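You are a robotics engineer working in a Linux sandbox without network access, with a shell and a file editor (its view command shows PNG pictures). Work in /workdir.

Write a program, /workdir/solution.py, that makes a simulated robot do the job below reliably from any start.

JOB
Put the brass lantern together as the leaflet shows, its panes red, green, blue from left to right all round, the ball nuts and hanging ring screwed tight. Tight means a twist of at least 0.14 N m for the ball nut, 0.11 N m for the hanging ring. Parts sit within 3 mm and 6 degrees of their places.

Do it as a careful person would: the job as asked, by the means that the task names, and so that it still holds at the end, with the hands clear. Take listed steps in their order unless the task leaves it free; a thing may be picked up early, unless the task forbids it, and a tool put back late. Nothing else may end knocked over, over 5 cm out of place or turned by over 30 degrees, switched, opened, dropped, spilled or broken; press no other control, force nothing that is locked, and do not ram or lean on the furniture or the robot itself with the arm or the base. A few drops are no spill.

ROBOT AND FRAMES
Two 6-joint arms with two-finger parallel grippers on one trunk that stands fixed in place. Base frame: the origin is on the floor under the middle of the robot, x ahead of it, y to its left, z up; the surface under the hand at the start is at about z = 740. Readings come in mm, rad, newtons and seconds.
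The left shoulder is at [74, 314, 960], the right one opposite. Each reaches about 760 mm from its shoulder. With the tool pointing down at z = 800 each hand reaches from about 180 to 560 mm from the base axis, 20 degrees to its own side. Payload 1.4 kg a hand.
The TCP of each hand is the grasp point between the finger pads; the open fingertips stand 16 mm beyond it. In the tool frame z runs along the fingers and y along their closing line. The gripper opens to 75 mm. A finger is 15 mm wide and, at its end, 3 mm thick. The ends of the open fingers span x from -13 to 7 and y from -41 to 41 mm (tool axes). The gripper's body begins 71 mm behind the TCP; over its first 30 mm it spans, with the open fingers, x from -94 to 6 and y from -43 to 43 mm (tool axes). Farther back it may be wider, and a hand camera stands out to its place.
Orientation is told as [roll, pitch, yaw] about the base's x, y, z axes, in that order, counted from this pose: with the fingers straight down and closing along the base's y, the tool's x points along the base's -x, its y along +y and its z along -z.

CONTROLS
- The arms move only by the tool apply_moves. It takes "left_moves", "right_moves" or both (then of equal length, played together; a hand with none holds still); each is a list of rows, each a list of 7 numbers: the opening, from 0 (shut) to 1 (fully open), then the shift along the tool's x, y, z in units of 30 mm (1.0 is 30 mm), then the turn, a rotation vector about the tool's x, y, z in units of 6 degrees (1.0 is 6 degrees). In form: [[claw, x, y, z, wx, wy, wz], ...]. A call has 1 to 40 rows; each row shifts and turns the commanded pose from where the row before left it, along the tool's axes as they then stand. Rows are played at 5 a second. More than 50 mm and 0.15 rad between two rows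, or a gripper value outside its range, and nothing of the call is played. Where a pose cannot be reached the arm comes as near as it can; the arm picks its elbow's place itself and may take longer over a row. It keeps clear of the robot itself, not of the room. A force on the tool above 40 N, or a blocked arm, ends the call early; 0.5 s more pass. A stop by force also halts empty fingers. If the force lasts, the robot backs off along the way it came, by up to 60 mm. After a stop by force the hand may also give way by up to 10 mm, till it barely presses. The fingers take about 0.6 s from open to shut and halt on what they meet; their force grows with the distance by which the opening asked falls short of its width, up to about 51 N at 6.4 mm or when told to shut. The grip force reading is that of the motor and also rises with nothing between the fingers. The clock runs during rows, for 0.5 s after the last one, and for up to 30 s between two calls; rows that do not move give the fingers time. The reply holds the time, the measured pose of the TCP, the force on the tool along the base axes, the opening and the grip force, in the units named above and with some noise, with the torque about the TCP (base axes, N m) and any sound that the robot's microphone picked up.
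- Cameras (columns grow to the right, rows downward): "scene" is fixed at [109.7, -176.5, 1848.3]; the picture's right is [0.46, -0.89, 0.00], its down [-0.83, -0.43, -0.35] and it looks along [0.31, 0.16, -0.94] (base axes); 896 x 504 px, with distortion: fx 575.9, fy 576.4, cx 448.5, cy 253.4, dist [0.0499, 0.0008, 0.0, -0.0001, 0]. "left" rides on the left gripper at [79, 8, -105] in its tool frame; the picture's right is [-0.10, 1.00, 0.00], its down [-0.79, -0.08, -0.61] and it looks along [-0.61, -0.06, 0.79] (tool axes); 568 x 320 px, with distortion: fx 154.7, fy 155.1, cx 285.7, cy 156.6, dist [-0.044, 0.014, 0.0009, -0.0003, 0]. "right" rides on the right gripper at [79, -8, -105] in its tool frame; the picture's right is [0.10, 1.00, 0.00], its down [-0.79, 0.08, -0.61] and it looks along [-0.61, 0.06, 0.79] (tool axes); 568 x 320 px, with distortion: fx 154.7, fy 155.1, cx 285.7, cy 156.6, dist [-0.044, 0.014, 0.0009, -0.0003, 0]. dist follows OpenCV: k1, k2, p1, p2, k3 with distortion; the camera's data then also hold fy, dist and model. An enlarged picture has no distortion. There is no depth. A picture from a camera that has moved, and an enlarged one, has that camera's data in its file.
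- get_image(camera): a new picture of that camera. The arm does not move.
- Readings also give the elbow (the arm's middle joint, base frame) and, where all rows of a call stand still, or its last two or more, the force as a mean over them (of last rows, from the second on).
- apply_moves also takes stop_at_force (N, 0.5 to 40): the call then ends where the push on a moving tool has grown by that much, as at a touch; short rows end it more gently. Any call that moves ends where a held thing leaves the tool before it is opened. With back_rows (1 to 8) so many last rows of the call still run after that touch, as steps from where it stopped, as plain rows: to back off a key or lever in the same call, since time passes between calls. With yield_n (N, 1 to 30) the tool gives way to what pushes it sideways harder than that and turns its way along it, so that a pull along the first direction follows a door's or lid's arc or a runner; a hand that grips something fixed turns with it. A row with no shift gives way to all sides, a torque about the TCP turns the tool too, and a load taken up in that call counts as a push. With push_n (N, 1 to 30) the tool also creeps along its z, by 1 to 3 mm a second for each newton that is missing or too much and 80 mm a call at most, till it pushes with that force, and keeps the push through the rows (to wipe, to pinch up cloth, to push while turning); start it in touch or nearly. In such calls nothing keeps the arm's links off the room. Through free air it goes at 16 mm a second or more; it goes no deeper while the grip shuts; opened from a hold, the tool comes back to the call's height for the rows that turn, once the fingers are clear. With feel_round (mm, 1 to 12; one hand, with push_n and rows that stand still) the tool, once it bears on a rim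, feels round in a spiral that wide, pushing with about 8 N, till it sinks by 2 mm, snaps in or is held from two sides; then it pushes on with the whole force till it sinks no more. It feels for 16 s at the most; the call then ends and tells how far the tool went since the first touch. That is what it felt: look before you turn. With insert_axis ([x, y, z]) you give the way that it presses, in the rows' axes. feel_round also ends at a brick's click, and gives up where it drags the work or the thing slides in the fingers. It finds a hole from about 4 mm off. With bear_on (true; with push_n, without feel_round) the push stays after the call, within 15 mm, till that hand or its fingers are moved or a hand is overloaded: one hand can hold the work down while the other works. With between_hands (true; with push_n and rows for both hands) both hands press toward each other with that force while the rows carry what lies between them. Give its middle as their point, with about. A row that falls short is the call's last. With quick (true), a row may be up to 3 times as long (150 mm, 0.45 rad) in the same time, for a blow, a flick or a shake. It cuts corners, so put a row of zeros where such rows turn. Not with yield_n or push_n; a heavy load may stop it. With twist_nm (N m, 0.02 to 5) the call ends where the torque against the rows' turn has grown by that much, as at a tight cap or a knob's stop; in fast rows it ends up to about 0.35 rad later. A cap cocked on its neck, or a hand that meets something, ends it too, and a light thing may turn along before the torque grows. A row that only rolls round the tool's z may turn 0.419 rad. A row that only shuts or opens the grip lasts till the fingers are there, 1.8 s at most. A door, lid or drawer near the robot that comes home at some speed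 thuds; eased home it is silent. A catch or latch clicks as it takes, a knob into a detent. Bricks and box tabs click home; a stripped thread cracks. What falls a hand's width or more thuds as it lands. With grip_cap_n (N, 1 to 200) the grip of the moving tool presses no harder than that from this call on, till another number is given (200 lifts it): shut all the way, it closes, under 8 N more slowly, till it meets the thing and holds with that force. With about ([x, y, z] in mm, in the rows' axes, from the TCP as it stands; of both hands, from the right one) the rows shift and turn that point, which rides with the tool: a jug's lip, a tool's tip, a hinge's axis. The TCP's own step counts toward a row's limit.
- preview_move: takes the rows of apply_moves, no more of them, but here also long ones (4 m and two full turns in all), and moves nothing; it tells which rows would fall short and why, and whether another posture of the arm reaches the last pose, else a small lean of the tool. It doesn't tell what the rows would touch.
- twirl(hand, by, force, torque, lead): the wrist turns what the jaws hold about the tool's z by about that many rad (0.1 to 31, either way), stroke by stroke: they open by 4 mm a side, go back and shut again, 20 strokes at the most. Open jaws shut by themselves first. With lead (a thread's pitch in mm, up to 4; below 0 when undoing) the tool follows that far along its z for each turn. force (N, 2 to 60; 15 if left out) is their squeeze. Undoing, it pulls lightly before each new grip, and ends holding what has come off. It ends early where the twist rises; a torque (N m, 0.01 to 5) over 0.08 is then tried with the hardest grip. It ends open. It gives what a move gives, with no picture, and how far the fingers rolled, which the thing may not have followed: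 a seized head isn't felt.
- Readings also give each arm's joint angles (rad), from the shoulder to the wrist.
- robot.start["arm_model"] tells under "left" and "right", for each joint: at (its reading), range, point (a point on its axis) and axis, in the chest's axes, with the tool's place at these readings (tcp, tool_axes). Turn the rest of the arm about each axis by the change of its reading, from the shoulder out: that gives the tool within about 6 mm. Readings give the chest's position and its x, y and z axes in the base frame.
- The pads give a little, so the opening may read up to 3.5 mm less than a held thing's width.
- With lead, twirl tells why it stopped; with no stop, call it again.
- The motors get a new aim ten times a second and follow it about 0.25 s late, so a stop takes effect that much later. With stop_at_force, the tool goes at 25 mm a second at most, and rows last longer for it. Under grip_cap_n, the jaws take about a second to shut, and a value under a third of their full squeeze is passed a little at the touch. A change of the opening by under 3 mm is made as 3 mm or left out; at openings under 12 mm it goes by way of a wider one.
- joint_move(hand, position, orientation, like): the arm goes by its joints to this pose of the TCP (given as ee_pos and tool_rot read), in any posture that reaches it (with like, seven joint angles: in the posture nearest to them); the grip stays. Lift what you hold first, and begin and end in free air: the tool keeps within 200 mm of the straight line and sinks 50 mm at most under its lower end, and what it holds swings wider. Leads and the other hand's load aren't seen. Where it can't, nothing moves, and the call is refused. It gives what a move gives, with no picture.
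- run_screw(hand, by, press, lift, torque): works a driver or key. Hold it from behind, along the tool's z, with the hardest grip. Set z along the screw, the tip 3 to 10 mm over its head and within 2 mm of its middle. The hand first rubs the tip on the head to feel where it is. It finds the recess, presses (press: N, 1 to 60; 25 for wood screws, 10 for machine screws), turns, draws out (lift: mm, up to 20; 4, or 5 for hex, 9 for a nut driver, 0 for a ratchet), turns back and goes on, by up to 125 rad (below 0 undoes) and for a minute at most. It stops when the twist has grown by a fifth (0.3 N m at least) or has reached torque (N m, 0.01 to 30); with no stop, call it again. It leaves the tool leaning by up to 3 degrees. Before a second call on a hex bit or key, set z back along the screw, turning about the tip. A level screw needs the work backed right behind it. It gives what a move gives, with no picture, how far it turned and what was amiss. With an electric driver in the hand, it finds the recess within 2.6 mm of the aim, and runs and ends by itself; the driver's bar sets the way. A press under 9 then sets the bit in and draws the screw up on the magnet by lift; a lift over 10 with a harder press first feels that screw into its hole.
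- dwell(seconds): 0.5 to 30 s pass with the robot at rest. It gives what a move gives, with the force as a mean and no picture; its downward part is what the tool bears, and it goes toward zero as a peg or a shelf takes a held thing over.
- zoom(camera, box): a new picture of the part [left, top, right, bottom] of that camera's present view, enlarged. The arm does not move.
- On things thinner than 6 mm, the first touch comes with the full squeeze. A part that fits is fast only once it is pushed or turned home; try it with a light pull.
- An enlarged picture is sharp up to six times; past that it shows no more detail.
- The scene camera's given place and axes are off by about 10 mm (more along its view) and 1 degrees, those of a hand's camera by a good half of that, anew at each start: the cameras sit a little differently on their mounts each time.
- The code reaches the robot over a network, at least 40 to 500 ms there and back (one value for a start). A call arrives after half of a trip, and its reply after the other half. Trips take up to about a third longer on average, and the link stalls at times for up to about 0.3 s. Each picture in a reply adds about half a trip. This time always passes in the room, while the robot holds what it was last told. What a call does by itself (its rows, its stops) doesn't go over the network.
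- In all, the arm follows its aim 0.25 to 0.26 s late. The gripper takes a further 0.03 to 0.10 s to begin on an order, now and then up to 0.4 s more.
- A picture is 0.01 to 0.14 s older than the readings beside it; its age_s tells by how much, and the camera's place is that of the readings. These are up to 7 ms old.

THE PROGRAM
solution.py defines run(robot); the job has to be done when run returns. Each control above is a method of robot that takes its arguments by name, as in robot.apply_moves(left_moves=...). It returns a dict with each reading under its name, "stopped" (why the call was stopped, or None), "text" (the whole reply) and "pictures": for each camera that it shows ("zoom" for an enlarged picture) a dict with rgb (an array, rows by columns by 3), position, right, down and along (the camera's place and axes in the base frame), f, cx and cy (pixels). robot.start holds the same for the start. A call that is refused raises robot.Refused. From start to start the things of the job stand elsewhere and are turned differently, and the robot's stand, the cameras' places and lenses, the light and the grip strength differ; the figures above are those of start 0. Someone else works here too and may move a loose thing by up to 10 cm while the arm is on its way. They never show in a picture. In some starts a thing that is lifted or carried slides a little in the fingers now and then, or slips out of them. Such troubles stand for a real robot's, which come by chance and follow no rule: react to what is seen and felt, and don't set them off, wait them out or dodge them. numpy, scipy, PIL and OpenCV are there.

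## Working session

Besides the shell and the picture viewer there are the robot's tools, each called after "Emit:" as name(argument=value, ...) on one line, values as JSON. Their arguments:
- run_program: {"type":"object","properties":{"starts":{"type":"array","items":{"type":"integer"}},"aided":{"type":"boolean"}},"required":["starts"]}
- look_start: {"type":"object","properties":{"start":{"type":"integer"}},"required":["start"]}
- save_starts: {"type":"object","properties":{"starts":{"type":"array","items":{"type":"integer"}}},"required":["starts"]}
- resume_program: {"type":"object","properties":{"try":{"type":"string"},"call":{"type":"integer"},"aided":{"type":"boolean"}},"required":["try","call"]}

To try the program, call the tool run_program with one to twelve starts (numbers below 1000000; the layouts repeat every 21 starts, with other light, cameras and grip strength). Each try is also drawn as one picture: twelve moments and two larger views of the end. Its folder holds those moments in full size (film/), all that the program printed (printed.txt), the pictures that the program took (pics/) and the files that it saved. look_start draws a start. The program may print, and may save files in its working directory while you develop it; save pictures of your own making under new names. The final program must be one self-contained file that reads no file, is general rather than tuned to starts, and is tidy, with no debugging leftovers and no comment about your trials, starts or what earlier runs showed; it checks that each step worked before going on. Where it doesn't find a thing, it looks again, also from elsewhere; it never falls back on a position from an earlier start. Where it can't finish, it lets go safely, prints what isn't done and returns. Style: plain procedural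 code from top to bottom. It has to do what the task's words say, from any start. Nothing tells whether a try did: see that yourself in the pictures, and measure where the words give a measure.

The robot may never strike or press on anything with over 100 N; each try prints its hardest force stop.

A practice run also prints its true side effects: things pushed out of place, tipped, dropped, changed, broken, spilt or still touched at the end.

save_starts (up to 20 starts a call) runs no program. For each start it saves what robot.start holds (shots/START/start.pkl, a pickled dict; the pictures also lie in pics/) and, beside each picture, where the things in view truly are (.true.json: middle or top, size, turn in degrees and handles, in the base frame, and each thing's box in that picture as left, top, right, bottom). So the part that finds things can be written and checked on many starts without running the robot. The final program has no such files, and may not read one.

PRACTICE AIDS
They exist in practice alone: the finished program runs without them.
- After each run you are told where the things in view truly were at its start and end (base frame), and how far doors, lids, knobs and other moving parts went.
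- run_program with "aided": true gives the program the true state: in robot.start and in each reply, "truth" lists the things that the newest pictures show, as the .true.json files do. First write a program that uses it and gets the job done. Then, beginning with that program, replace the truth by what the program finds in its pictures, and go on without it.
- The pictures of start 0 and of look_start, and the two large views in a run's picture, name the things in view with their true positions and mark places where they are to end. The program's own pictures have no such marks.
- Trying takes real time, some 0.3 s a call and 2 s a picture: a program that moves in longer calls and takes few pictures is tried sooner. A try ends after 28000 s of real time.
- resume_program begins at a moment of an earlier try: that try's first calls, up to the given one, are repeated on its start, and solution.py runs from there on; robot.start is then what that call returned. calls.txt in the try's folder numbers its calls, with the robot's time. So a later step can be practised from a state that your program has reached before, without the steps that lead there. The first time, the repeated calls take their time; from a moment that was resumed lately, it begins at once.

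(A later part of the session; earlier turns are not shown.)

```bash
cd /workdir/dev; cat src/60_find.py
```

```text
# ---------------------------------------------------------------- calibrating the arms on the frame

ERROR_SIZES = np.r_[np.array([1.5, 1.5, 1.5, 4, 2, 1.5]) * DEG, 12, 12, 6, np.array([0.5, 0.5, 0.3]) * DEG,
                    5, 5, 5, [0.5 * DEG] * 3]
FRAME_MIDDLE = shift(z=80)


def on_table(x, y, yaw):
    return shift(x, y, TABLE) @ spin(Z, yaw)


def middle_of(part):
    return (pose_of(part) @ shift(z=HEIGHT[part['kind']] / 2))[:3, 3]


def calibrate():
    """Finds the errors of both arms, and the frame's places, that explain all sightings of the frame."""
    sightings = job['sightings']

    def misfit(values):
        errors, places = values[:36].reshape(2, 18), values[36:].reshape(-1, 3)
        misses = [errors.ravel()]
        for hand, own in zip(SIDE, errors * ERROR_SIZES):
            if sightings[hand]:
                q, seen, stage = (np.array(column) for column in zip(*sightings[hand]))
                miss = inv(on_table(*places[stage].T) @ FRAME_MIDDLE) @ camera_pose(hand, q, own) @ seen @ FRAME_MIDDLE
                misses.append((untwist(miss) / np.repeat([0.7, 0.15 * DEG], 3)).ravel())
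        return np.concatenate(misses)

    guess = np.r_[np.ravel([arms[hand]['errors'] / ERROR_SIZES for hand in SIDE]), np.ravel(job['places'])]
    values = least_squares(misfit, guess, loss='soft_l1', f_scale=2, x_scale='jac', max_nfev=25).x
    for hand, own in zip(SIDE, values[:36].reshape(2, 18)):
        arms[hand]['errors'] = own * ERROR_SIZES
    job['places'] = list(values[36:].reshape(-1, 3))
    job['frame']['pose'] = on_table(*job['places'][-1])


def lantern():
    """The model of the frame with all that is built into it."""
    built = [moved(MODELS[part['kind']], part['seat']) for part in job['parts'] if 'seat' in part]
    return joined(MODELS['frame'], *built)


def match_frame(view, middle, reach, yaws):
    """The frame's pose as this view alone shows it, or None."""
    best = None
    poses = scan(view, job['frame'], middle, reach, on_table(0, 0, yaws), step=5.0)
    for pose in poses[:30:10]:
        pose, _ = climb([view], job['frame'], pose, np.r_[5, 5, 5, [2.5 * DEG] * 3], rounds=9)
        found = body(lantern(), pose, pose @ FRAME_MIDDLE, 10.0, 5 * DEG)
        fit([view], [found], shakes=[0.01])
        if best is None or found['score'] > best['score']:
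            best = found
        if best['score'] > 0.52:
            break
    return best['pose'] if best and best['score'] > 0.42 else None


def find_frame():
    """Looks over the table with either hand until the frame shows."""
    looks = ('left', 490, 0), ('right', 490, 0), ('left', 350, 150), ('right', 450, -250), ('left', 490, 250)
    for hand, x, y in looks * 2:
        spot = np.array([x, y, TABLE + 60])
        if arms[hand]['part'] is None and take_viewpoint(hand, spot, 380, (-0.5, 0.4 * SIDE[hand], 0.8), margin=40):
            pose = match_frame(snap(hand, spot, 230), spot, 220, around(48)[:8])
            if pose is not None:
                before = job['frame'].get('pose', pose)
                pose = max(pose @ CORNERS, key=lambda turned: turned[:3, 0] @ before[:3, 0])
                job['frame']['pose'], job['studs known'] = pose, False
                job['parts'][:1] = [job['frame']]
                return
        park(hand)
    raise RuntimeError('the frame was not found')


def sight_frame(hand, count):
    """Takes views of the frame from postures that differ as much as they can, and calibrates on them."""
    frame, sightings, views = job['frame'], job['sightings'][hand], []
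    for _ in range(count + 4):
        if len(views) == count:
            break
        middle, known = middle_of(frame), len(sightings) >= 3
        side = unit(shoulder(hand)[:3, 3] - middle) + Z * 0.6
        if not take_viewpoint(hand, middle, 280, side, 0.6, [q for q, _, _ in sightings], 25 if known else 40, [frame]):
            continue
        view = snap(hand, middle, 105 if known and views else 135)
        yaw = heading_of(frame['pose'][:3, 0])
        reach, yaws = (20, np.arange(-2, 3) * 4 * DEG) if known and views else (90, np.arange(-4, 4) * 7.5 * DEG)
        pose = match_frame(view, middle, reach, yaw + yaws)
        if pose is not None:
            sightings.append((view['q'], inv(view['camera']) @ pose, len(job['places']) - 1))
            views.append(view)
            calibrate()
    if len(views) < max(count - 2, 1):
        return False
    for view, (_, seen, _) in zip(views, sightings[-len(views):]):
        set_camera(view, frame['pose'] @ inv(seen))
    if not job['studs known']:
        turned = right_way_round(views, 'frame', frame['pose'])
        job['places'][-1][2], job['studs known'] = heading_of(turned[:3, 0]), True
        frame['pose'] = turned
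    del sightings[-len(views):]
    for view in views:
        set_camera(view, camera_pose(hand, view['q']))
        found = body(lantern(), frame['pose'], frame['pose'] @ FRAME_MIDDLE, 4.0, 5 * DEG)
        fit([view], [found], shakes=[0.01])
        sightings.append((view['q'], inv(view['camera']) @ found['pose'], len(job['places']) - 1))
    calibrate()
    return True


def set_camera(view, camera):
    view.update(camera=camera, blinds=apply(camera @ inv(view['camera']), view['blinds']))


def park(hand):
    travel(hand, shift(260, 420 * SIDE[hand], 975) @ DOWN)


def set_up(robot):
    job.update(robot=robot, readings=robot.start, parts=[], places=[], sightings={hand: [] for hand in SIDE},
               frame={'kind': 'frame', 'colour': 'brass'}, random=np.random.default_rng(0),
               room=[block(400, 900, 0, 900, shift(570)), block(200, 900, 0, 1100, shift(850))])
    job['studs known'] = False
    for hand in SIDE:
        picture = robot.start['pictures'][hand]
        camera = at(picture['position'])
        camera[:3, :3] = Rotation.from_matrix(np.c_[picture['right'], picture['down'], picture['along']]).as_matrix()
        x, y = combos(np.linspace(220, 380, 15), np.linspace(100, 500, 25) * SIDE[hand])
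        pixels = project(lens_of(picture), apply(inv(camera), np.c_[x, y, 0 * x + TABLE]))
        wood = np.median(sample(tints_of(picture['rgb']), pixels[None])[0], axis=0)
        arms[hand] = {'errors': np.zeros(18), 'mount': inv(read_pose(hand)) @ camera, 'picture': picture,
                      'wood': wood, 'opening': 75.0, 'part': None}
        restart(hand)


# ---------------------------------------------------------------- finding the loose parts

PARTS = ([('crown', 'brass'), ('dome', 'brass'), ('cup', 'brass'), ('candle', 'pink')]
         + [('pane', colour) for colour in ('red', 'green', 'blue')] * 2 + [('ring', 'brass')] + [('nut', 'brass')] * 3)
# The ways a part may rest: its tilt in degrees, its roll about its own axis, the headings to try, its lowest point.
RESTS = {
    'crown': [(0, 0, around(36)[:6], 14)],
    'dome': [(0, 0, around(24)[:4], 5)],
    'cup': [(0, 0, [0], 5)],
    'candle': [(0, 0, [0], 4), (90, 0, around(16), 4)],
    'pane': [(0, 0, around(24)[:12], 8)],
    'ring': [(0, 0, around(16)[:8], 4), (102, 90, around(24), 3), (95, 65, around(24), 1), (95, 115, around(24), 1)],
    'nut': [(0, 0, [0], 4), (88, 0, around(16), 4), (112, 0, around(16), 3)],
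}
# And the further ways after it has fallen.
FALLS = {
    'crown': [(0, 0, around(36)[:6], 3)],
    'dome': [(101, 30, around(24), 4), (120, 30, around(24), 4)],
    'cup': [(90, 0, around(16), 4)],
    'pane': [(90, 90, around(36)[:18], 4)],
}
WOBBLE = {'pane': (1, 1, 5), 'crown': (2, 2, 4), 'nut': (10, 10, 10), 'ring': (10, 10, 10)}


def grounded(kind, poses, level):
    """The poses, with the part's middle over the origin and its lowest point at that level."""
    corners = apply(poses, MODELS[kind]['faces'].reshape(-1, 3))
    middles = apply(poses, [Z * HEIGHT[kind] / 2])[..., 0, :]
    return shift(-middles[..., 0], -middles[..., 1], level - corners[..., 2].min(-1)) @ poses


def rests_of(part):
    kind = part['kind']
    return [grounded(kind, spin(Z, headings) @ spin(Y, tilt * DEG) @ spin(Z, roll * DEG), TABLE + level)
            for tilt, roll, headings, level in RESTS[kind] + FALLS.get(kind, []) * ('fallen' in part)]


def mask_out(views, part):
    """Takes the pixels of a known part out of the search for others."""
    for view in views:
        seen = 1 - cv2.dilate(cover(view, apply(pose_of(part), MODELS[part['kind']]['faces'])), np.ones((3, 3)))
        for mask in view['masks'].values():
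            mask *= seen


def in_sight(view, part, pose):
    """The share of the part that lies in the picture and is not masked out."""
    points = MODELS[part['kind']]['faces'].mean(1)
    pixels = project(view['lens'], apply(inv(view['camera']) @ pose, points))
    return (sample(view['masks'][part['colour']], pixels[None]) != 0).mean()


def rating(views, part, pose):
    """The part's contrast at this pose, over the views that show it; and those views."""
    shares = [in_sight(view, part, pose) for view in views]
    showing = [view for view, share in zip(views, shares) if share > 0.5]
    total = sum(contrast(view, part, pose[None], probes(view, part, pose, 2.5))[0] for view in showing)
    return total / (sum(share for share in shares if share > 0.5) + 0.3 * (len(views) > 2) + 1e-3), showing


def match(views, part, spots, reach, least):
    """The part's fitted body near the spots, one for each view; None if nothing there has the least rating."""
    kind, step = part['kind'], 4.0 if reach > 30 else 2.0
    wobble = np.maximum(WOBBLE.get(kind, (4, 4, 6)), 6 * ('fallen' in part)) * DEG
    guesses = [(*rating(views, part, pose), pose) for rests in rests_of(part) for view, spot in zip(views, spots)
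               for pose in distinct(scan(view, part, spot, reach, rests, step), kind, 3)]
    climbed = [(least, [], None)]
    for score, showing, pose in sorted(guesses, key=lambda guess: -guess[0])[:10]:
        if showing and score > climbed[0][0] - 0.4:
            pose, _ = climb(showing, part, pose, np.r_[3, 3, 3, wobble])
            climbed = sorted(climbed + [(*rating(views, part, pose), pose)], key=lambda guess: -guess[0])
    fitted = []
    for score, showing, pose in climbed[:4]:
        if showing and score > max(climbed[0][0] - 0.15, least):
            found = resting_body(kind, pose, 4.0, 5 * DEG)
            fit(showing, [found], (5, 3, 2, 1.4, 1, 1), [1.0] * len(showing))
            fitted.append((found['score'] + 0.5 * score, found))
    return max(fitted, key=lambda each: each[0], default=(0, None))[1]


def resting_body(kind, pose, slack, turn):
    """A loose part to fit. The foot of a standing pane is hidden in its holder."""
    found = loose_body(kind, pose, slack, turn)
    if kind == 'pane' and not lies(pose):
        upper = MODELS[kind]['edges'][..., 2].max(1) > 5
        found['model'] = {key: value if key == 'faces' else value[upper] for key, value in MODELS[kind].items()}
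    return found


def distinct(poses, kind, count):
    """The first poses that are not merely small shifts of earlier ones."""
    kept = []
    ends = apply(poses, [(0, 0, 0), (0, 0, HEIGHT[kind])])
    for _ in range(count):
        if len(poses):
            kept.append(poses[0])
            far = norm(ends - ends[0], axis=2).max(1) > 14
            poses, ends = poses[far], ends[far]
    return kept


def survey(spots, side, parts, least):
    """Looks at the spots from that side and searches the pictures for the parts. Gives those not found."""
    views, seen = [], []
    for spot in spots:
        hand = 'left' if spot[1] > -30 else 'right'
        if arms[hand]['part'] is None and take_viewpoint(hand, spot, 350, side, 0.2):
            views.append(snap(hand, spot, 125))
            seen.append(spot)
    job['parts'] = [known for known in job['parts'] if not any(known is part for part in parts)]
    for known in job['parts']:
        mask_out(views, known)
    missing = []
    for part in parts:
        found = match(views, part, seen, 190, least)
        if found and found['score'] > 0.4:
            part['pose'] = found['pose']
            job['parts'].append(part)
            mask_out(views, part)
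        else:
            missing.append(part)
    return missing


def find_parts(missing):
    """Searches the whole table, row by row and ever less strictly."""
    for x, slope, least in ((490, 1.7, 0.45), (560, 1, 0.42), (380, 6, 0.38), (270, 6, 0.35), (490, 1.2, 0.25)):
        if missing:
            spots = [np.array([x, y, TABLE + 30]) for y in range(-520, 561, 135)]
            missing = survey(spots, (-1, 0, slope), missing, least)
    if missing:
        raise RuntimeError('not found: ' + ', '.join(part['kind'] for part in missing))


def map_room():
    """Replaces the unknown space over the table by the rack's holders, the leaflet and what lies behind."""
    panes = [part['pose'] for part in job['parts'] if part['kind'] == 'pane']
    x, y = np.median(panes, axis=0)[:2, 3]
    leaflet = shift(x + 115, y - 550, TABLE) @ spin(Y, 22 * DEG) @ shift(100)
    job.update(table_edge=x - 325,
               room=[block(100, 300, 0, 330, leaflet), block(200, 900, 0, 1100, shift(x + 470))]
               + [block(23, 12, 0, 20, pose) for pose in panes])


def others_masked(view, part):
    for known in job['parts']:
        if known is not part and not any(known is arm['part'] for arm in arms.values()):
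            mask_out([view], known)
    return view


def look_at(hand, part, reach):
    """Views from two sides of what lies within reach of the part's place."""
    middle, size, views = middle_of(part), SIZE[part['kind']], []
    toward = unit((shoulder(hand)[:3, 3] - middle) * (1, 1, 0))
    if part['kind'] == 'pane' and not lies(part['pose']):
        toward = part['pose'][:3, 1] * np.copysign(1, toward @ part['pose'][:3, 1])
    for turn in np.array([-1, 1]) * job['random'].uniform(0.6, 0.85):
        side = spin(Z, turn)[:3, :3] @ toward + 1.1 * Z
        if take_viewpoint(hand, middle, 165 + size + 0.7 * reach, side, 0.2, ignore=[part]):
            views.append(others_masked(snap(hand, middle, size + min(reach, 130)), part))
    return views


def locate(hand, part):
    """Measures the part from two sides, searching for it if it has moved."""
    kind = part['kind']
    for attempt, reach in enumerate((25, 130, 25, 200, 25, 0, 25, 25)):
        if attempt == 3:
            part['fallen'] = True
        if not reach:
            find_parts([part])
            continue
        views = look_at(hand, part, reach)
        found = match(views, part, [middle_of(part)] * 2, reach, 0.45 - 0.025 * attempt)
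        if found:
            part['pose'] = found['pose']
            if kind == 'crown' or (kind == 'cup' and 'fallen' in part):
                part['pose'] = right_way_round(views, kind, found['pose'])
            if reach == 25 and found['score'] > 0.45:
                return
    raise RuntimeError('the %s could not be measured' % kind)
```

```bash
cd /workdir/dev; cat src/70_grip.py
```

```text
# ---------------------------------------------------------------- picking and putting down

# The cup is held from inside, told by a width below zero: fingers round it would not pass between the posts.
WIDTH = {'frame': 24.5, 'cup': -29, 'candle': 36, 'pane': 5, 'crown': 28.5, 'dome': 22, 'nut': 21.5, 'ring': 21.5}
SQUEEZE = {'frame': 200, 'cup': 200, 'candle': 30, 'pane': 45, 'crown': 60, 'dome': 60, 'nut': 30, 'ring': 30}
SPARE, PANE_WIDTH = 18.0, 52.0
# Where and how wide a part is gripped to stand it up.
WAIST = {'ring': (4.5, 21.5), 'nut': (7, 21.5), 'candle': (42, 36), 'cup': (14, 45), 'dome': (79, 22)}
# The heights over its seat at which a part is steered on the way in.
STAGES = {'cup': (136, 50, 11), 'candle': (134, 26), 'pane': (122, 116), 'crown': (34, 21), 'dome': (42, 13),
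          'nut': (18, 13), 'ring': (15, 13)}


def grip_poses(point, yaw, pitch, depth):
    """Tool poses that put the fingertips that deep past the point. They close level and lean about that line."""
    return point @ spin(Z, yaw) @ spin(Y, pitch) @ DOWN @ shift(1, 0, depth - 16)


def screw_grip(yaw, height=0.0):
    return shift(z=height + 20.0) @ spin(Z, yaw) @ DOWN


def grips_on(part):
    """The ways to hold a part for setting it in, as tool poses in its axes, and what each costs."""
    kind = part['kind']
    if kind == 'pane':
        yaw, pitch, offset = combos([0, PI], np.linspace(-0.7, 0.7, 15), [-4, 0, 4, 8])
        return grip_poses(shift(z=102), yaw, pitch, 8) @ shift(offset), abs(pitch) + 0.03 * abs(offset)
    if kind == 'crown':
        side, yaw, pitch = combos(np.arange(6), [-PI / 2, PI / 2], np.linspace(-0.6, 0.6, 7))
        depth = np.clip(lowest_point(part) - TABLE - 6, 3, 6)
        return grip_poses(SIDES[side] @ shift(52.4, 0, 4), yaw, pitch, depth), 1.5 * abs(pitch)
    if kind in ('nut', 'ring'):
        yaw = around(24 if kind == 'nut' else 2)
        return screw_grip(yaw), 0 * yaw
    if kind == 'cup':
        yaw = around(24)
        return grip_poses(shift(z=24), yaw, -0.25, 11) @ shift(-1), 0 * yaw
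    height, depth, pitches = {'candle': (57, 6, np.linspace(-0.6, 0.2, 9)),
                              'dome': (79, 5, np.linspace(-0.9, 0.9, 10))}[kind]
    yaw, pitch = combos(around(24), pitches)
    return grip_poses(shift(z=height), yaw, pitch, depth), 0.5 * abs(pitch)


def seats_like(kind, seat):
    """All poses in the frame that are as good as this seat."""
    return seat @ spin(Z, around({'pane': 2, 'crown': 3, 'dome': 6}.get(kind, 24)))


def within_reach(hand, seat):
    """The ring's seat, leaning toward the shoulder as little as the wrist needs at that height."""
    pose = job['frame']['pose'] @ seat
    toward = heading_of(apply(inv(pose), [shoulder(hand)[:3, 3]])[0])
    leans = shift(z=9) @ spin(Z, toward) @ spin(Y, np.arange(8) * DEG)
    fits = joints_for(hand, pose @ leans @ screw_grip(PI, 5))[:, 3] < HIGHEST[3] - 0.005
    return seat @ leans[fits.argmax()] @ spin(Z, -toward) @ shift(z=-9)


def hover(kind, seats, height):
    """The pose(s) at that height over the seats. A pane waits inside its slot at first, clear of the studs."""
    inward = 0.27 * (kind == 'pane' and height == STAGES[kind][0])
    return at(-inward * seats[..., :3, 3] * (1, 1, 0)) @ seats @ shift(z=height)


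def seat_costs(hand, part, seats, grips, margin=-1):
    """The cost of setting the part in at each of the seats (columns) with each of the grips (rows)."""
    kind = part['kind']
    way = np.stack([hover(kind, seats, height) for height in (STAGES[kind][0], STAGES[kind][-1], 3)], 1)
    routes = job['frame']['pose'] @ way @ grips[:, None, None]
    starts = routes[:, :, 0].reshape(-1, 16).round(2) + 0.0
    _, first, same = np.unique(starts, axis=0, return_index=True, return_inverse=True)
    blocks = obstacles(hand, [part, job['frame']] if kind == 'cup' else [part], False)
    costs = penalties(hand, routes.reshape(-1, 3, 4, 4)[first], abs(WIDTH[kind]) + 3, blocks, margin, 9)
    costs = costs[same.ravel()].reshape(len(grips), len(seats))
    if kind == 'cup':
        heading = heading_of((seats @ grips[:, None])[..., :3, 0])
        costs += np.where(np.cos(6 * heading) > 0.7, 1 - np.cos(3 * heading), np.inf)
    if kind in ('nut', 'ring'):
        costs += abs(SIDE[hand] * joints_for(hand, routes[:, :, 0])[..., 5] - 1) / 3
    return costs


def lowest_point(part):
    return apply(part['pose'], MODELS[part['kind']]['faces'].reshape(-1, 3))[:, 2].min()


def pick_costs(hand, part, grips, width, ignore=()):
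    tools = part['pose'] @ grips
    routes = np.stack([tools @ shift(z=-45), tools @ shift(z=-20), tools, shift(z=35) @ tools], 1)
    ground = max(lowest_point(part) - 8, TABLE - 2) if part['kind'] == 'crown' else lowest_point(part)
    return penalties(hand, routes, abs(width + SPARE), obstacles(hand, [part, *ignore], False), 0, 10, ground)


def holds(hand, part):
    return max(abs(part['width']) - 5, 0.8) < gap(hand) < abs(part['width']) + 4


def is_empty(hand):
    return abs(gap(hand) - arms[hand]['opening']) < 0.8


def shut_on(hand, part):
    set_fingers(hand, 0 if part['width'] > 0 else 6 - part['width'], grip_cap_n=SQUEEZE[part['kind']])
    arms[hand]['part'] = part if holds(hand, part) else None
    return holds(hand, part)


def grasp(hand, part, grip, width):
    """Checks the part's place once more from just before it, and shuts the fingers on it."""
    kind = part['kind']
    set_fingers(hand, abs(width + SPARE))
    if not travel(hand, part['pose'] @ grip @ shift(z=-45)):
        return False
    near = snap(hand, middle_of(part), SIZE[kind] + 20)
    nudge = shift_to_edges(near, resting_body(kind, part['pose'], 1, 1)['model'], part['pose'], 10)
    found = resting_body(kind, at(nudge) @ part['pose'], 2.0, 0.7 * DEG)
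    fit([near], [found], shakes=[0.01])
    if found['score'] < 0.42:
        return False
    part.update(pose=found['pose'], grip=grip, width=width)
    tool = part['pose'] @ grip
    take_up_slack(hand)
    if glide(hand, tool @ shift(z=-20)):
        settle(hand, tool @ shift(z=-20))
        glide(hand, tool, pace=0.2)
        if shut_on(hand, part):
            return True
    let_go(hand, width + SPARE, -45 * tool[:3, 2])
    return False


def let_go(hand, opening, retreat):
    arms[hand]['part'] = None
    for _ in range(3):
        set_fingers(hand, abs(opening), grip_cap_n=200)
        if abs(gap(hand) - arms[hand]['opening']) < 3:
            break
    glide(hand, at(retreat) @ goal_pose(hand))


def lift(hand):
    """Lifts the part. If it slides so far that the grip changes, it is set back."""
    part, tool = arms[hand]['part'], goal_pose(hand)
    glide(hand, shift(z=35) @ tool, pace=0.2)
    if holds(hand, part):
        return True
    if not is_empty(hand):
        glide(hand, shift(z=6) @ tool, pace=0.15, stop_at_force=22)
    let_go(hand, part['width'] + SPARE, 40 * Z)
    return False


def held_pose(hand):
    return tool_pose(hand) @ inv(arms[hand]['part']['grip'])


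def still_holds(hand):
    """Tells whether the part may still be in the fingers; if not, notes where to look for it."""
    part = arms[hand]['part']
    if part is not None and not holds(hand, part):
        call('dwell', seconds=1)
        if is_empty(hand):
            part.update(pose=shift(*held_pose(hand)[:2, 3], TABLE), fallen=True)
            arms[hand]['part'] = None
    return arms[hand]['part'] is not None


def varied(part, costs):
    """The costs, jumbled the more the more often the part has been tried."""
    return costs + 0.4 * part.get('tries', 0) * job['random'].random(len(costs))


def pick_for(hand, part, seat):
    """Picks the part with a grip that lets it be set in. Gives None if there is no such grip."""
    kind = part['kind']
    grips, own_costs = grips_on(part)
    for skew in np.array([0, 3, -3, 6, -6, 10, -10] if kind == 'pane' else [0]) * DEG:
        skewed = grips @ shift(z=8) @ spin(X, skew) @ shift(z=-8)
        costs = own_costs + pick_costs(hand, part, skewed, WIDTH[kind])
        best = np.argsort(costs)[:min(np.isfinite(costs).sum(), 120)]
        if len(best):
            costs = varied(part, costs[best]) + seat_costs(hand, part, seats_like(kind, seat), grips[best]).min(1)
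            if costs.min() < np.inf:
                choice = best[costs.argmin()]
                held = grasp(hand, part, skewed[choice], WIDTH[kind])
                part['grip'] = grips[choice]
                return held and lift(hand)
    return None


def free_spots(hand, part):
    """The places on the table before this arm that lie farthest from other things."""
    x, y = combos(job['table_edge'] + np.arange(100, 201, 25), SIDE[hand] * np.arange(100, 481, 20))
    spots = np.c_[x, y, 0 * x + TABLE]
    room = distance_to(obstacles(hand, [part], False), spots + 15 * Z)
    merit = np.minimum(room, 130) - 0.3 * abs(norm(spots[:, :2] - shoulder(hand)[:2, 3], axis=1) - 300)
    return np.array(distinct(at(spots[np.argsort(-merit)]), 'nut', 4))


def best_rest(hand, part, grips, costs, width):
    """The grip and the pose in which to put the part down: nearly upright, or else lying handy for a slanting grip."""
    kind, spots, blocks = part['kind'], free_spots(hand, part), obstacles(hand, [part], False)
    places = (spots[:, None] @ spin(Z, around(12))).reshape(-1, 4, 4)
    slanting = places[:, None] @ grip_poses(shift(12, 0, 10), PI, -0.75, 4) @ shift(z=np.array([-45, 0]))
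    handy = np.minimum(penalties(hand, slanting, abs(width + SPARE), blocks, 0, 12), 6)
    tips = np.outer([-1, 1], [0, 9, 18, 100] + [27] * (kind in ('nut', 'dome'))).ravel()[1:] * DEG
    index, tip = combos(np.arange(len(grips)), tips)
    leaning = grounded(kind, spin(grips[index, :3, 1], tip), 1.0)
    leaning = spin(Z, -heading_of(leaning[:, :3, 2])) @ leaning
    usable = np.flatnonzero((leaning @ grips[index])[:, 2, 2] < -0.4)
    choice, place = combos(usable, np.arange(len(places)))
    index, tip, rests = index[choice], abs(tip[choice]), places[place] @ leaning[choice]
    tools = rests @ grips[index]
    routes = np.stack([shift(z=30) @ tools, tools, tools @ shift(z=-45)], 1)
    costs = costs[index] + np.where(tip < 1, 10 * tip, 8 + 2 * handy[place]) + 0.01 * place
    costs += penalties(hand, routes, abs(width + SPARE), blocks, 0, 12)
    if not np.isfinite(costs).any():
        raise RuntimeError('there is no way to put the %s down' % kind)
    return grips[index[costs.argmin()]], rests[costs.argmin()]


def turning_grips(part, by_loop):
    """The ways to take a part from above to stand it up, and its width there."""
    height, width = (LOOP[2, 3], 36) if by_loop else WAIST[part['kind']]
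    yaws = [-PI / 2, PI / 2] if by_loop else heading_of(part['pose'][2]) + around(24)
    grips = grip_poses(shift(z=height), *combos(yaws, np.arange(-2.5, 2.51, 0.1)), 4)
    tools = part['pose'] @ grips
    usable = (tools[:, 2, 2] < -0.5) & (abs(tools[:, 2, 1]) < (0.2 if by_loop else 0.6))
    if part['kind'] == 'ring' and not by_loop:
        x, y, z = apply(inv(grips) @ LOOP, spin(Z, around(24))[:, :3, 0] * 16.3).T
        usable &= ~((abs(y) > 7.5) & (z < 19) & (x < 10) & (x > np.interp(z, FINGER[:, 0], FINGER[:, 1]) - 3)).any(0)
    if part['kind'] == 'dome':
        usable &= distance_to(np.array(BLOCKS['dome']), apply(grips, FINGER_POINTS + Y * 13)).min(1) > 0
    return grips[usable], width


def stand_up(hand, part):
    """Brings a part that lies or is hard to reach to a free spot, as nearly upright as the wrist can turn it."""
    small = [each for each in job['parts'] if each['kind'] in ('nut', 'ring') and 'seat' not in each]
    ways = [(False, ()), (False, small)] * (part['kind'] in WAIST) + [(True, small)] * (part['kind'] == 'ring')
    for by_loop, brushed in ways:
        grips, width = turning_grips(part, by_loop)
        costs = pick_costs(hand, part, grips, width, brushed) + 6 * abs((part['pose'] @ grips)[:, 2, 1])
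        grips, costs = grips[costs < np.inf], costs[costs < np.inf]
        if len(grips):
            best = np.union1d(np.argsort(costs + 4 * grips[:, 2, 2])[:24], np.argsort(costs)[:8])
            grip, rest = best_rest(hand, part, grips[best], costs[best], width)
            if grasp(hand, part, grip, width) and lift(hand):
                put_down(hand, rest)
            return
    raise RuntimeError('the %s cannot be reached' % part['kind'])


def put_down(hand, rest):
    part = arms[hand]['part']
    tool = rest @ part['grip']
    if not travel(hand, shift(z=30) @ tool) and holds(hand, part):
        raise RuntimeError('there is no way to put the %s down' % part['kind'])
    if not still_holds(hand):
        return False
    settle(hand, shift(z=30) @ tool)
    tips = apply(tool, [(x, y, 16) for x in (-6, 7.5) for y in (-20, 20)])[:, 2].min()
    glide(hand, shift(z=max(-2, TABLE + 2 - tips)) @ tool, pace=0.15)
    part['pose'] = rest
    let_go(hand, max(part['width'], 36 * (part['kind'] == 'ring'), key=abs) + SPARE, -45 * tool[:3, 2])
    return True


def set_aside(hand):
    """Puts down on a free spot what the hand holds."""
    if still_holds(hand):
        part = arms[hand]['part']
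        put_down(hand, best_rest(hand, part, part['grip'][None], np.zeros(1), part['width'])[1])


def hand_over(giver, pane, grips, costs):
    """Holds the pane out for the other hand to take its upper end by the faces, or else puts it down."""
    taker, random, count = other(giver), job['random'], 2000
    places = at(random.uniform((280, -150, 860), (440, 150, 1020), (count, 3)))
    places = places @ spin(random.uniform(-2, 2, (count, 3)))
    away = shift(z=np.array([0, -45]))
    giving = penalties(giver, (places @ pane['grip'])[:, None] @ away, 75, obstacles(giver, (), False), 15, 40)
    places, giving = places[np.argsort(giving)[:200]], np.sort(giving)[:200]
    giving += 2 * SIDE[giver] * (places @ pane['grip'])[:, 1, 2]
    routes = (places[:, None] @ grips).reshape(-1, 1, 4, 4) @ away
    taking = penalties(taker, routes, SPARE, obstacles(taker, [pane], False), 15, 40)
    costs = giving[:, None] + costs + taking.reshape(len(places), -1)
    place, grip = np.unravel_index(costs.argmin(), costs.shape)
    park(taker)
    if costs.min() < np.inf and travel(giver, places[place] @ pane['grip']) and still_holds(giver):
        pane['pose'], held = held_pose(giver), {key: pane[key] for key in ('grip', 'width')}
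        if grasp(taker, pane, grips[grip], WIDTH['pane']):
            let_go(giver, held['width'] + SPARE, -45 * goal_pose(giver)[:3, 2])
            park(giver)
            return
        pane.update(held)
        park(taker)
    set_aside(giver)


def pick_flat(pane, seat):
    """Lifts a pane that lies flat across its width, and passes it on until the left hand holds it by the faces."""
    height, yaw, side, lean = combos([15, 30, 45], [-PI / 2, PI / 2], [-1, 1], np.linspace(-0.4, 0.6, 6))
    grips = grip_poses(shift(z=height), yaw, side * (PI / 2 + lean), 4 - 5 * abs(lean))
    ways = [(hand, end) for hand in SIDE for end in (np.eye(4), TURNOVER['pane'])]
    costs = np.array([pick_costs(hand, pane, end @ grips, PANE_WIDTH) for hand, end in ways])
    costs += 0.02 * height + 2 * abs(lean) + 3 * (grips[:, 2, 0] < 0)
    if costs.min() == np.inf:
        raise RuntimeError('the pane cannot be reached')
    way, grip = np.unravel_index(costs.argmin(), costs.shape)
    hand, pane['pose'] = ways[way][0], pane['pose'] @ ways[way][1]
    park(other(hand))
    if grasp(hand, pane, grips[grip], PANE_WIDTH) and lift(hand):
        grips, costs = (each[1::4] for each in grips_on(pane))
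        if hand == 'left':
            hand_over('left', pane, grips, 0 * costs)
            pane['grip'] = TURNOVER['pane'] @ pane['grip']
        if still_holds('right'):
            hand_over('right', pane, grips, costs + seat_costs('left', pane, seats_like('pane', seat), grips).min(1))


# ---------------------------------------------------------------- bringing the frame within reach

def work_place():
    """A free spot where both hands reach over the finished lantern."""
    x, y = combos(max(280, job['table_edge'] + 80) + np.arange(0, 21, 5), np.arange(85, 111, 5))
    blocks = np.array([row for part in job['parts'] if part is not job['frame']
                       for row in placed(BLOCKS[part['kind']], part['pose'])])
    crowding = np.clip(135 - distance_to(blocks, np.c_[x, y, 0 * x + TABLE + 15]), 0, None)
    best = (np.hypot(x - 280, y - 100) + 3 * crowding).argmin()
    return np.array([x[best], y[best], TABLE])


def pull_choices(hand, step):
    """The best grip on a post for pulling the frame by the step, and by shares of it, with their costs."""
    frame, choices = job['frame'], []
    post, height, yaw, pitch = combos(np.arange(6), [85, 105, 125], [0, PI], np.linspace(-0.8, 0.8, 17))
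    grips = grip_poses(CORNERS[post] @ shift(63.5, 0, height), yaw, pitch, 12)
    tools = frame['pose'] @ grips
    trailing = 1 - (frame['pose'] @ CORNERS[post])[:, :3, 0] @ unit(step)
    digging = np.clip(unit(tools[:, :3, :3] @ (44, 0, 200)) @ unit(step) + 0.35, 0, None)
    costs = 2 * trailing + 4 * digging + 0.5 * abs(pitch) + 0.004 * height
    costs += penalties(hand, tools[:, None] @ shift(z=np.array([-45, -20, 0])), WIDTH['frame'] + SPARE,
                       obstacles(hand, (), False), 3, 9)
    for share in (1, 0.7, 0.4):
        routes = at(np.linspace(0, share, 5)[:, None] * step) @ tools[:, None]
        routes = np.concatenate([routes[:, :1] @ shift(z=-45), routes, routes[:, -1:] @ shift(z=-50)], 1)
        total = costs + 6 * (1 - share)
        total += penalties(hand, routes, WIDTH['frame'], obstacles(hand, [frame], False), 15, 35)
        choices.append((total.min(), hand, grips[total.argmin()], share))
    return choices


def drag(hand, step):
    """Drags the held frame. The soft joints are led by the force that it takes, and by a lift that eases it."""
    take_up_slack(hand)
    start, count, force = tool_pose(hand), int(norm(step) / 45) + 1, 4 * unit(step) + 6 * Z
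    for stage in range(count + 4):
        pose = at(min(stage / count, 1) * step) @ start
        q = joints_for(hand, pose)
        if not play(hand, paced(hand, np.linspace(arms[hand]['goal'], q + lead(hand, q, force), 10), 0.2)):
            break
        lag = (pose - tool_pose(hand))[:3, 3] * (1, 1, 0)
        if norm(lag) > 60 or (stage >= count and norm(lag) < 5):
            break
        force += np.clip(0.12 * lag, -2, 2)
    play(hand, paced(hand, np.linspace(arms[hand]['goal'], read_joints(hand), 5), 0.2))
    job['frame']['pose'] = at((tool_pose(hand) - start)[:3, 3] * (1, 1, 0)) @ job['frame']['pose']


def pull_frame(step):
    """Slides the frame by a post, by that step or as much of it as an arm can."""
    choices = pull_choices('left', step) + pull_choices('right', step)
    cost, hand, grip, share = min(choices, key=lambda choice: choice[0])
    if cost == np.inf:
        raise RuntimeError('the frame cannot be reached')
    park(other(hand))
    if grasp(hand, job['frame'], grip, WIDTH['frame']):
        drag(hand, share * step)
        let_go(hand, WIDTH['frame'] + SPARE, -50 * goal_pose(hand)[:3, 2])
    follow_frame(hand, 1)


def follow_frame(hand, count):
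    """Measures the frame anew after it has been moved."""
    for _ in range(3):
        pose = job['frame']['pose']
        job['places'].append(np.r_[pose[:2, 3], heading_of(pose[:3, 0])])
        if sight_frame(hand, count):
            return
        find_frame()
    raise RuntimeError('the frame could not be measured')


def fetch_frame():
    end = work_place()
    for _ in range(6):
        step = end - job['frame']['pose'][:3, 3]
        if norm(step) < 14:
            break
        pull_frame((step + 20 * X) * (1, 0, 0) if step[0] < -60 and abs(step[1]) > 30 else step)
    job['studs known'] = False
    for hand in SIDE:
        park(other(hand))
        if not sight_frame(hand, 4):
            follow_frame(hand, 4)
```

```bash
cd /workdir/dev; cat src/80_build.py src/90_main.py
```

```text
# ---------------------------------------------------------------- setting the parts in

# How far over its seat a part first meets what guides it, how far down it then goes,
# and how far from its axis the guiding happens.
ENTRY = {'cup': (6, 0, 0), 'candle': (21, 0, 0), 'pane': (112, 0, 26), 'crown': (17, 0, 63),
         'dome': (8, 0, 40), 'nut': (9, 6, 0), 'ring': (9, 4.5, 0)}


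def watch(hand, target, face=None, unlike=()):
    """Brings this hand's camera to where it sees the target from the side, clear of where the other hand will go."""
    worker = tool_pose(other(hand))
    side = unit((shoulder(hand)[:3, 3] - target) * (1, 1, 0)) + 0.45 * Z
    swept = [drum(108, -200, -40, shift(z=-drop) @ worker) for drop in (0, 120)]
    return any(take_viewpoint(hand, target, distance, side, spread, unlike, 15, keep_off=swept, face=face)
               for distance, spread in ((240, 0.3 if face is None else 0.5), (330, 0.6)))


def part_body(hand, part, pose, slack, turn):
    """The part to fit. A held pane can only slide and turn in the plane of the pads."""
    if part['kind'] == 'pane' and arms[hand]['part'] is part:
        slacks, turns = np.array([slack, 0.3, slack]), np.array([0.2 * DEG, turn, 0.3 * DEG])
        return body(MODELS['pane'], pose, tool_pose(hand), slacks, turns)
    return loose_body(part['kind'], pose, slack, turn)


def measure(hand, part, pose, target, turn=3 * DEG):
    """What is built so far and the part, fitted to what both cameras show round the target."""
    kind, frame = part['kind'], job['frame']
    views = [snap(eye, target, max(SIZE[kind] + 20, 50)) for eye in (hand, other(hand))]
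    model = moved(MODELS['dome'], parts_of('dome')[0]['seat']) if kind == 'ring' else lantern()
    base = body(model, frame['pose'], at(target), 2.0, (2.0 if kind == 'ring' else 0.5) * DEG)
    found = part_body(hand, part, pose, 3.0, turn)
    fit(views, [base, found], (8, 6, 4, 3, 2, 1.4, 1, 1), [0.01, 1.5])
    if found['scores'][1] < 0.45 < base['score'] and (kind != 'pane' or arms[hand]['part'] is part):
        rival = search_near(hand, views, part, pose, base)
        found = rival if rival['score'] > found['score'] + 0.06 else found
    if kind != 'ring' and base['score'] > 0.5:
        frame['pose'] = on_table(*base['pose'][:2, 3], heading_of(base['pose'][:3, 0]))
    return base, found


def search_near(hand, views, part, pose, base):
    """The part's fit when it has slid or turned too far for its edges to be caught directly."""
    kind, rivals = part['kind'], []
    pivot, axis = (pose, Z) if kind == 'ring' else (tool_pose(hand), Y)
    for angle in np.array([0, -10, 10, -20, 20]) * DEG:
        turned = pivot @ spin(axis, angle) @ inv(pivot) @ pose
        nudge = shift_to_edges(views[1], MODELS[kind], turned, 14)
        if kind == 'pane':
            nudge -= turned[:3, 1] * (turned[:3, 1] @ nudge)
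        rivals.append(part_body(hand, part, at(nudge) @ turned, 5.0, 5 * DEG))
        fit(views, [dict(base), rivals[-1]], (6, 4, 3, 2, 1.4, 1), [0.01, 1.5])
    return max(rivals, key=lambda rival: rival['score'])


def steer(hand, part, seat, heights):
    """Brings the held part down through the heights. Gives the seat's pose as this arm sees it, or None."""
    kind, heights, tries = part['kind'], list(heights), 0
    place = job['frame']['pose'] @ seat
    while tries < 6:
        target = (place @ shift(z=heights[0] + (20 if kind == 'pane' else 0)))[:3, 3]
        base, found = measure(hand, part, held_pose(hand), target)
        if not holds(hand, part) or min(base['score'], found['scores'][1]) < 0.38:
            return None
        if kind == 'cup':
            found['pose'][:3, :3] = held_pose(hand)[:3, :3]
        if kind != 'cup' or found['scores'][0] > 0.42:
            part['grip'] = inv(found['pose']) @ tool_pose(hand)
        place, tries = base['pose'] @ seat, tries + 1
        error = untwist(inv(base['pose'] @ hover(kind, seat, heights[0])) @ held_pose(hand))
        miss = np.hypot(norm(error[:2]), ENTRY[kind][2] * error[5]) + 12 * norm(error[3:5])
        if len(heights) == 1 and abs(error[2]) < 2.5 and miss < 0.65 + 0.25 * tries:
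            return place
        if len(heights) > 1 and miss < 3:
            heights, tries = heights[1:], 0
        gain = np.clip(1.2 - 0.2 * tries, 0.6, 1)
        goal = between(held_pose(hand), base['pose'] @ hover(kind, seat, heights[0]), [gain])[0]
        take_up_slack(hand)
        glide(hand, goal @ part['grip'], pace=0.2)
    return place if len(heights) == 1 and miss < 3.5 else None


def height_over(hand, place):
    return (inv(place) @ held_pose(hand))[2, 3]


def enter(hand, part, place):
    """Dabs the part onto its place, each time a little elsewhere, until it goes in."""
    entry, end, _ = ENTRY[part['kind']]
    take_up_slack(hand)
    top, down, drift = goal_pose(hand), shift(z=entry - 8 - height_over(hand, place)), np.zeros(3)
    for attempt in range(7):
        offset = 0.6 * attempt ** 0.5 * spin(Z, 2.4 * attempt)[:3, 0]
        aside = at(offset - drift) @ top
        glide(hand, *[aside, aside][:2 * attempt], down @ aside, pace=0.1)
        if height_over(hand, place) < max(entry - 3.5, end + 1):
            return True
        drift += np.clip((held_pose(hand) - place)[:3, 3] - offset, -1.5, 1.5) * (1, 1, 0) / (attempt + 1.5)
    glide(hand, top)
    return False


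def lower(hand, part, place):
    """Lowers a part that has entered, a little at a time. Tells whether it is far enough down to be let go."""
    end = ENTRY[part['kind']][1]
    for _ in range(8):
        height = height_over(hand, place)
        if height < end + 3:
            return True
        step = min(height - end + 1, 40 if height > 45 else 25)
        take_up_slack(hand)
        glide(hand, shift(z=-step) @ goal_pose(hand), pace=0.17)
        if height - height_over(hand, place) < step - 3:
            if height_over(hand, place) < end + (20 if part['kind'] == 'pane' else 5):
                return True
            glide(hand, shift(z=step - height + height_over(hand, place)) @ goal_pose(hand))
    return False


def rise_to(hand, place, height):
    glide(hand, shift(z=height - height_over(hand, place)) @ goal_pose(hand), pace=0.2)


def bring_over(hand, part, seat):
    """Carries the held part to just above the frame. Gives the best way round for it, or None."""
    kind, seats = part['kind'], seats_like(part['kind'], seat)
    costs = seat_costs(hand, part, seats, part['grip'][None])[0]
    if costs.min() == np.inf:
        costs = seat_costs(hand, part, seats, part['grip'][None], -12)[0]
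    seat = seats[varied(part, costs).argmin()]
    over = job['frame']['pose'] @ hover(kind, seat, STAGES[kind][0])
    park(other(hand))
    if costs.min() == np.inf or not travel(hand, shift(z=4) @ over @ part['grip']):
        return None
    take_up_slack(hand)
    glide(hand, over @ part['grip'], pace=0.15)
    target = over[:3, 3] - Z * STAGES[kind][0] / 4
    return seat if watch(other(hand), target, over[:3, 1] if kind == 'pane' else None) else None


def check_seat(hand, part, seat):
    """Looks at a part that was let go, if need be from two places. Gives how far it is off its seat, or None."""
    pose, error = job['frame']['pose'] @ seat, None
    middle = (pose @ shift(z=HEIGHT[part['kind']] / 2))[:3, 3]
    for look in range(2):
        if look:
            watch(other(hand), middle, unlike=[arms[other(hand)]['goal']])
        base, found = measure(hand, part, pose, middle, 1 * DEG)
        part['pose'] = found['pose']
        if found['score'] > 0.35:
            error = untwist(inv(base['pose'] @ seat) @ found['pose'])
            if (abs(error[:3]) < (7, 4, 3)).all() and norm(error[3:5]) < 5 * DEG:
                part['seat'] = seat
                break
    return error


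def release(hand, part, seat, place, tight):
    """Lets go of the part and checks it. Takes it again if it lies just beside its seat."""
    kind, tool, believed = part['kind'], goal_pose(hand), held_pose(hand)
    if kind == 'ring':
        seat = seat @ spin(Z, yaw_over(hand, place))
    opening = part['width'] + {'cup': 6, 'ring': 75}.get(kind, 12)
    let_go(hand, opening, Z * {'cup': 110, 'candle': 85, 'ring': 8}.get(kind, 35))
    if tight:
        part['seat'] = seat
        return True
    error = check_seat(hand, part, seat)
    if 'seat' in part:
        return True
    if error is not None and kind not in TIGHT and norm(error[:2]) < 10 and norm(error[3:5]) < 12 * DEG:
        tool = at((part['pose'] - believed)[:3, 3]) @ tool
        glide(hand, shift(z=20) @ tool, tool, pace=0.2)
        if not shut_on(hand, part):
            let_go(hand, opening, Z * 60)
    return False


def set_in(hand, part, seat):
    """Sets the held part in. Tells whether it sits; if not, the hand may still hold it."""
    kind, heights = part['kind'], STAGES[part['kind']]
    seat = bring_over(hand, part, seat)
    if seat is None:
        return False
    for _ in range(4):
        place = steer(hand, part, seat, heights)
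        if place is None:
            break
        if enter(hand, part, place) and lower(hand, part, place):
            tight = kind in TIGHT and screw(hand, part, seat, place)
            if release(hand, part, seat, place, tight):
                if kind in TIGHT and not tight:
                    raise RuntimeError('the %s is on, but did not get tight' % kind)
                return True
        if not still_holds(hand):
            return False
        heights = STAGES[kind][-2 if kind == 'cup' else -1:]
        rise_to(hand, place, heights[0])
    if still_holds(hand):
        rise_to(hand, job['frame']['pose'] @ seat, STAGES[kind][0] + 4)
    return False


def install(part, seat):
    """Picks the part and sets it in, as often as it takes."""
    hand = 'left' if part['kind'] in ('pane', 'nut', 'ring') else 'right'
    for _ in range(8):
        park(other(hand))
        locate(hand, part)
        if part['kind'] == 'pane' and lies(part['pose']):
            pick_flat(part, seat)
        elif pick_for(hand, part, seat) is None:
            stand_up(hand, part)
        for attempt in range(3):
            if still_holds(hand) and holds(hand, part):
                if attempt:
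                    follow_frame(other(hand), 2)
                if set_in(hand, part, seat):
                    return
                part['tries'] = part.get('tries', 0) + 1
        set_aside(hand)
    raise RuntimeError('the %s could not be set in' % part['kind'])


# ---------------------------------------------------------------- screwing

# The twist to give, well over what counts as tight, and what the wrist's own friction adds to its reading.
TIGHT = {'nut': 0.25, 'ring': 0.21}
WRIST_DRAG = 0.06


def sweep(hand, place):
    """The yaw about the place's axis at which a stroke can begin, and how far the hand can turn from there."""
    yaws = around(120)
    q = joints_for(hand, place @ screw_grip(yaws, 4))
    order = np.argsort(-SIDE[hand] * q[:, 5])
    run = max(np.split(order, np.flatnonzero(leeway(q[order]) < 0.01)), key=len)[1:]
    return yaws[run[0]], (len(run) - 1) * yaws[1]


def yaw_over(hand, place, near=0.0):
    return near + heading_of((inv(place @ spin(Z, near)) @ tool_pose(hand) @ DOWN)[:3, 0])


def roll(hand, place, start, end, height, **options):
    """Turns the hand about the place's axis from one yaw to the other."""
    count = int(abs(end - start) / 0.33) + 2
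    speeds = np.minimum(np.minimum(np.arange(count) + 1, count - np.arange(count)) / 2, 1)
    yaws = start + (end - start) * np.cumsum(speeds) / speeds.sum()
    return play(hand, list(joints_for(hand, place @ screw_grip(yaws, height))), quick=True, **options)


def twist_felt(hand):
    return job['readings'][hand + '_moment'][2] - WRIST_DRAG


def tighten(hand, kind, place, yaw, last):
    """Turns on in small steps with a hard grip. Gives the greatest twist felt."""
    set_fingers(hand, 0, grip_cap_n=60)
    felt = 0.0
    for step, end in enumerate(np.arange(yaw - 0.05, last, -0.05)[:14]):
        roll(hand, place, end + 0.05, end, -0.5)
        felt = max(felt, twist_felt(hand))
        if felt > TIGHT[kind] or (step > 5 and felt < 0.07):
            break
    return felt


def screw(hand, part, seat, place):
    """Screws the part down stroke by stroke, and tightens it. Tells whether it is tight."""
    kind, height = part['kind'], ENTRY[part['kind']][1]
    first, span = sweep(hand, place)
    stride = min(span - 0.5, PI) if kind == 'ring' else span - 0.4
    set_fingers(hand, 0, grip_cap_n=30)
    for stroke in range(24):
        start = yaw_over(hand, place, first - span / 2)
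        free = start < first - stride or roll(hand, place, start, first - stride, height - 1.5, twist_nm=0.1)
        yaw = yaw_over(hand, place, first - span / 2)
        height = max(height - (start - yaw) / (2 * PI), 0)
        if height < 1.5 and (not free or twist_felt(hand) > 0.08):
            if tighten(hand, kind, place, yaw, first - span) > 0.8 * TIGHT[kind]:
                return True
            yaw = yaw_over(hand, place, first - span / 2)
        set_fingers(hand, 54 if kind == 'ring' else 31)
        again = first if kind == 'nut' else yaw + PI if yaw + PI < first + 0.2 else yaw
        roll(hand, place, yaw, min(again, first), height)
        if stroke % 4 == 0 or height < 1:
            pose = place @ shift(z=height) @ spin(Z, again)
            base, found = measure(hand, part, pose, pose[:3, 3])
            offset = (inv(base['pose'] @ seat) @ found['pose'])[:3, 3]
            if min(base['score'], found['score']) > 0.3 and norm(offset[:2]) < 3:
                place, height = base['pose'] @ seat, max(offset[2], 0)
            settle(hand, place @ screw_grip(min(again, first), height))
        set_fingers(hand, 0, grip_cap_n=30)
        if not holds(hand, part):
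            return False
    return False


# ---------------------------------------------------------------- the job

def install_next(kind, seat, colour=None):
    """Sets in the loose part of that kind that is easiest to get at."""
    loose = [part for part in parts_of(kind, colour) if 'seat' not in part]
    part = min(loose, key=lambda part: norm(middle_of(part) - shoulder('left')[:3, 3]))
    install(part, seat)


def get_ready():
    find_frame()
    follow_frame('left', 7)
    park('left')
    if not sight_frame('right', 7):
        follow_frame('right', 7)
    park('right')
    find_parts([{'kind': kind, 'colour': colour} for kind, colour in PARTS])
    map_room()
    fetch_frame()


def fit_panes():
    """The three panes at the back first, then those in front; seen from outside they run red, green, blue."""
    back = 2 * np.argmax((job['frame']['pose'] @ SIDES[1::2])[:, 0, 0])
    for index, colour in enumerate(('blue', 'red', 'green') * 2):
        install_next('pane', SIDES[(back + index) % 6] @ shift(SLOT, 0, FLOOR) @ spin(Z, PI / 2), colour)


def assemble():
    install_next('cup', shift(z=FLOOR))
    install_next('candle', shift(z=FLOOR + 3))
    fit_panes()
    install_next('crown', shift(z=POST_TOP))
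    for stud in STUDS:
        install_next('nut', stud @ shift(z=POST_TOP + 8))
    install_next('dome', shift(z=POST_TOP))
    install_next('ring', within_reach('left', shift(z=POST_TOP + 86)))


def run(robot):
    set_up(robot)
    try:
        get_ready()
        assemble()
        print('The lantern is put together.')
    except (RuntimeError, ValueError, robot.Refused) as trouble:
        left = [kind for kind, _ in PARTS]
        for part in job['parts']:
            if 'seat' in part:
                left.remove(part['kind'])
        print('Stopped: %s. Not built in: %s.' % (trouble, ', '.join(left) or 'nothing'))
    for hand in SIDE:
        try:
            set_aside(hand)
            park(hand)
        except (RuntimeError, ValueError, robot.Refused) as trouble:
            print('The %s hand could not be cleared: %s.' % (hand, trouble))
```

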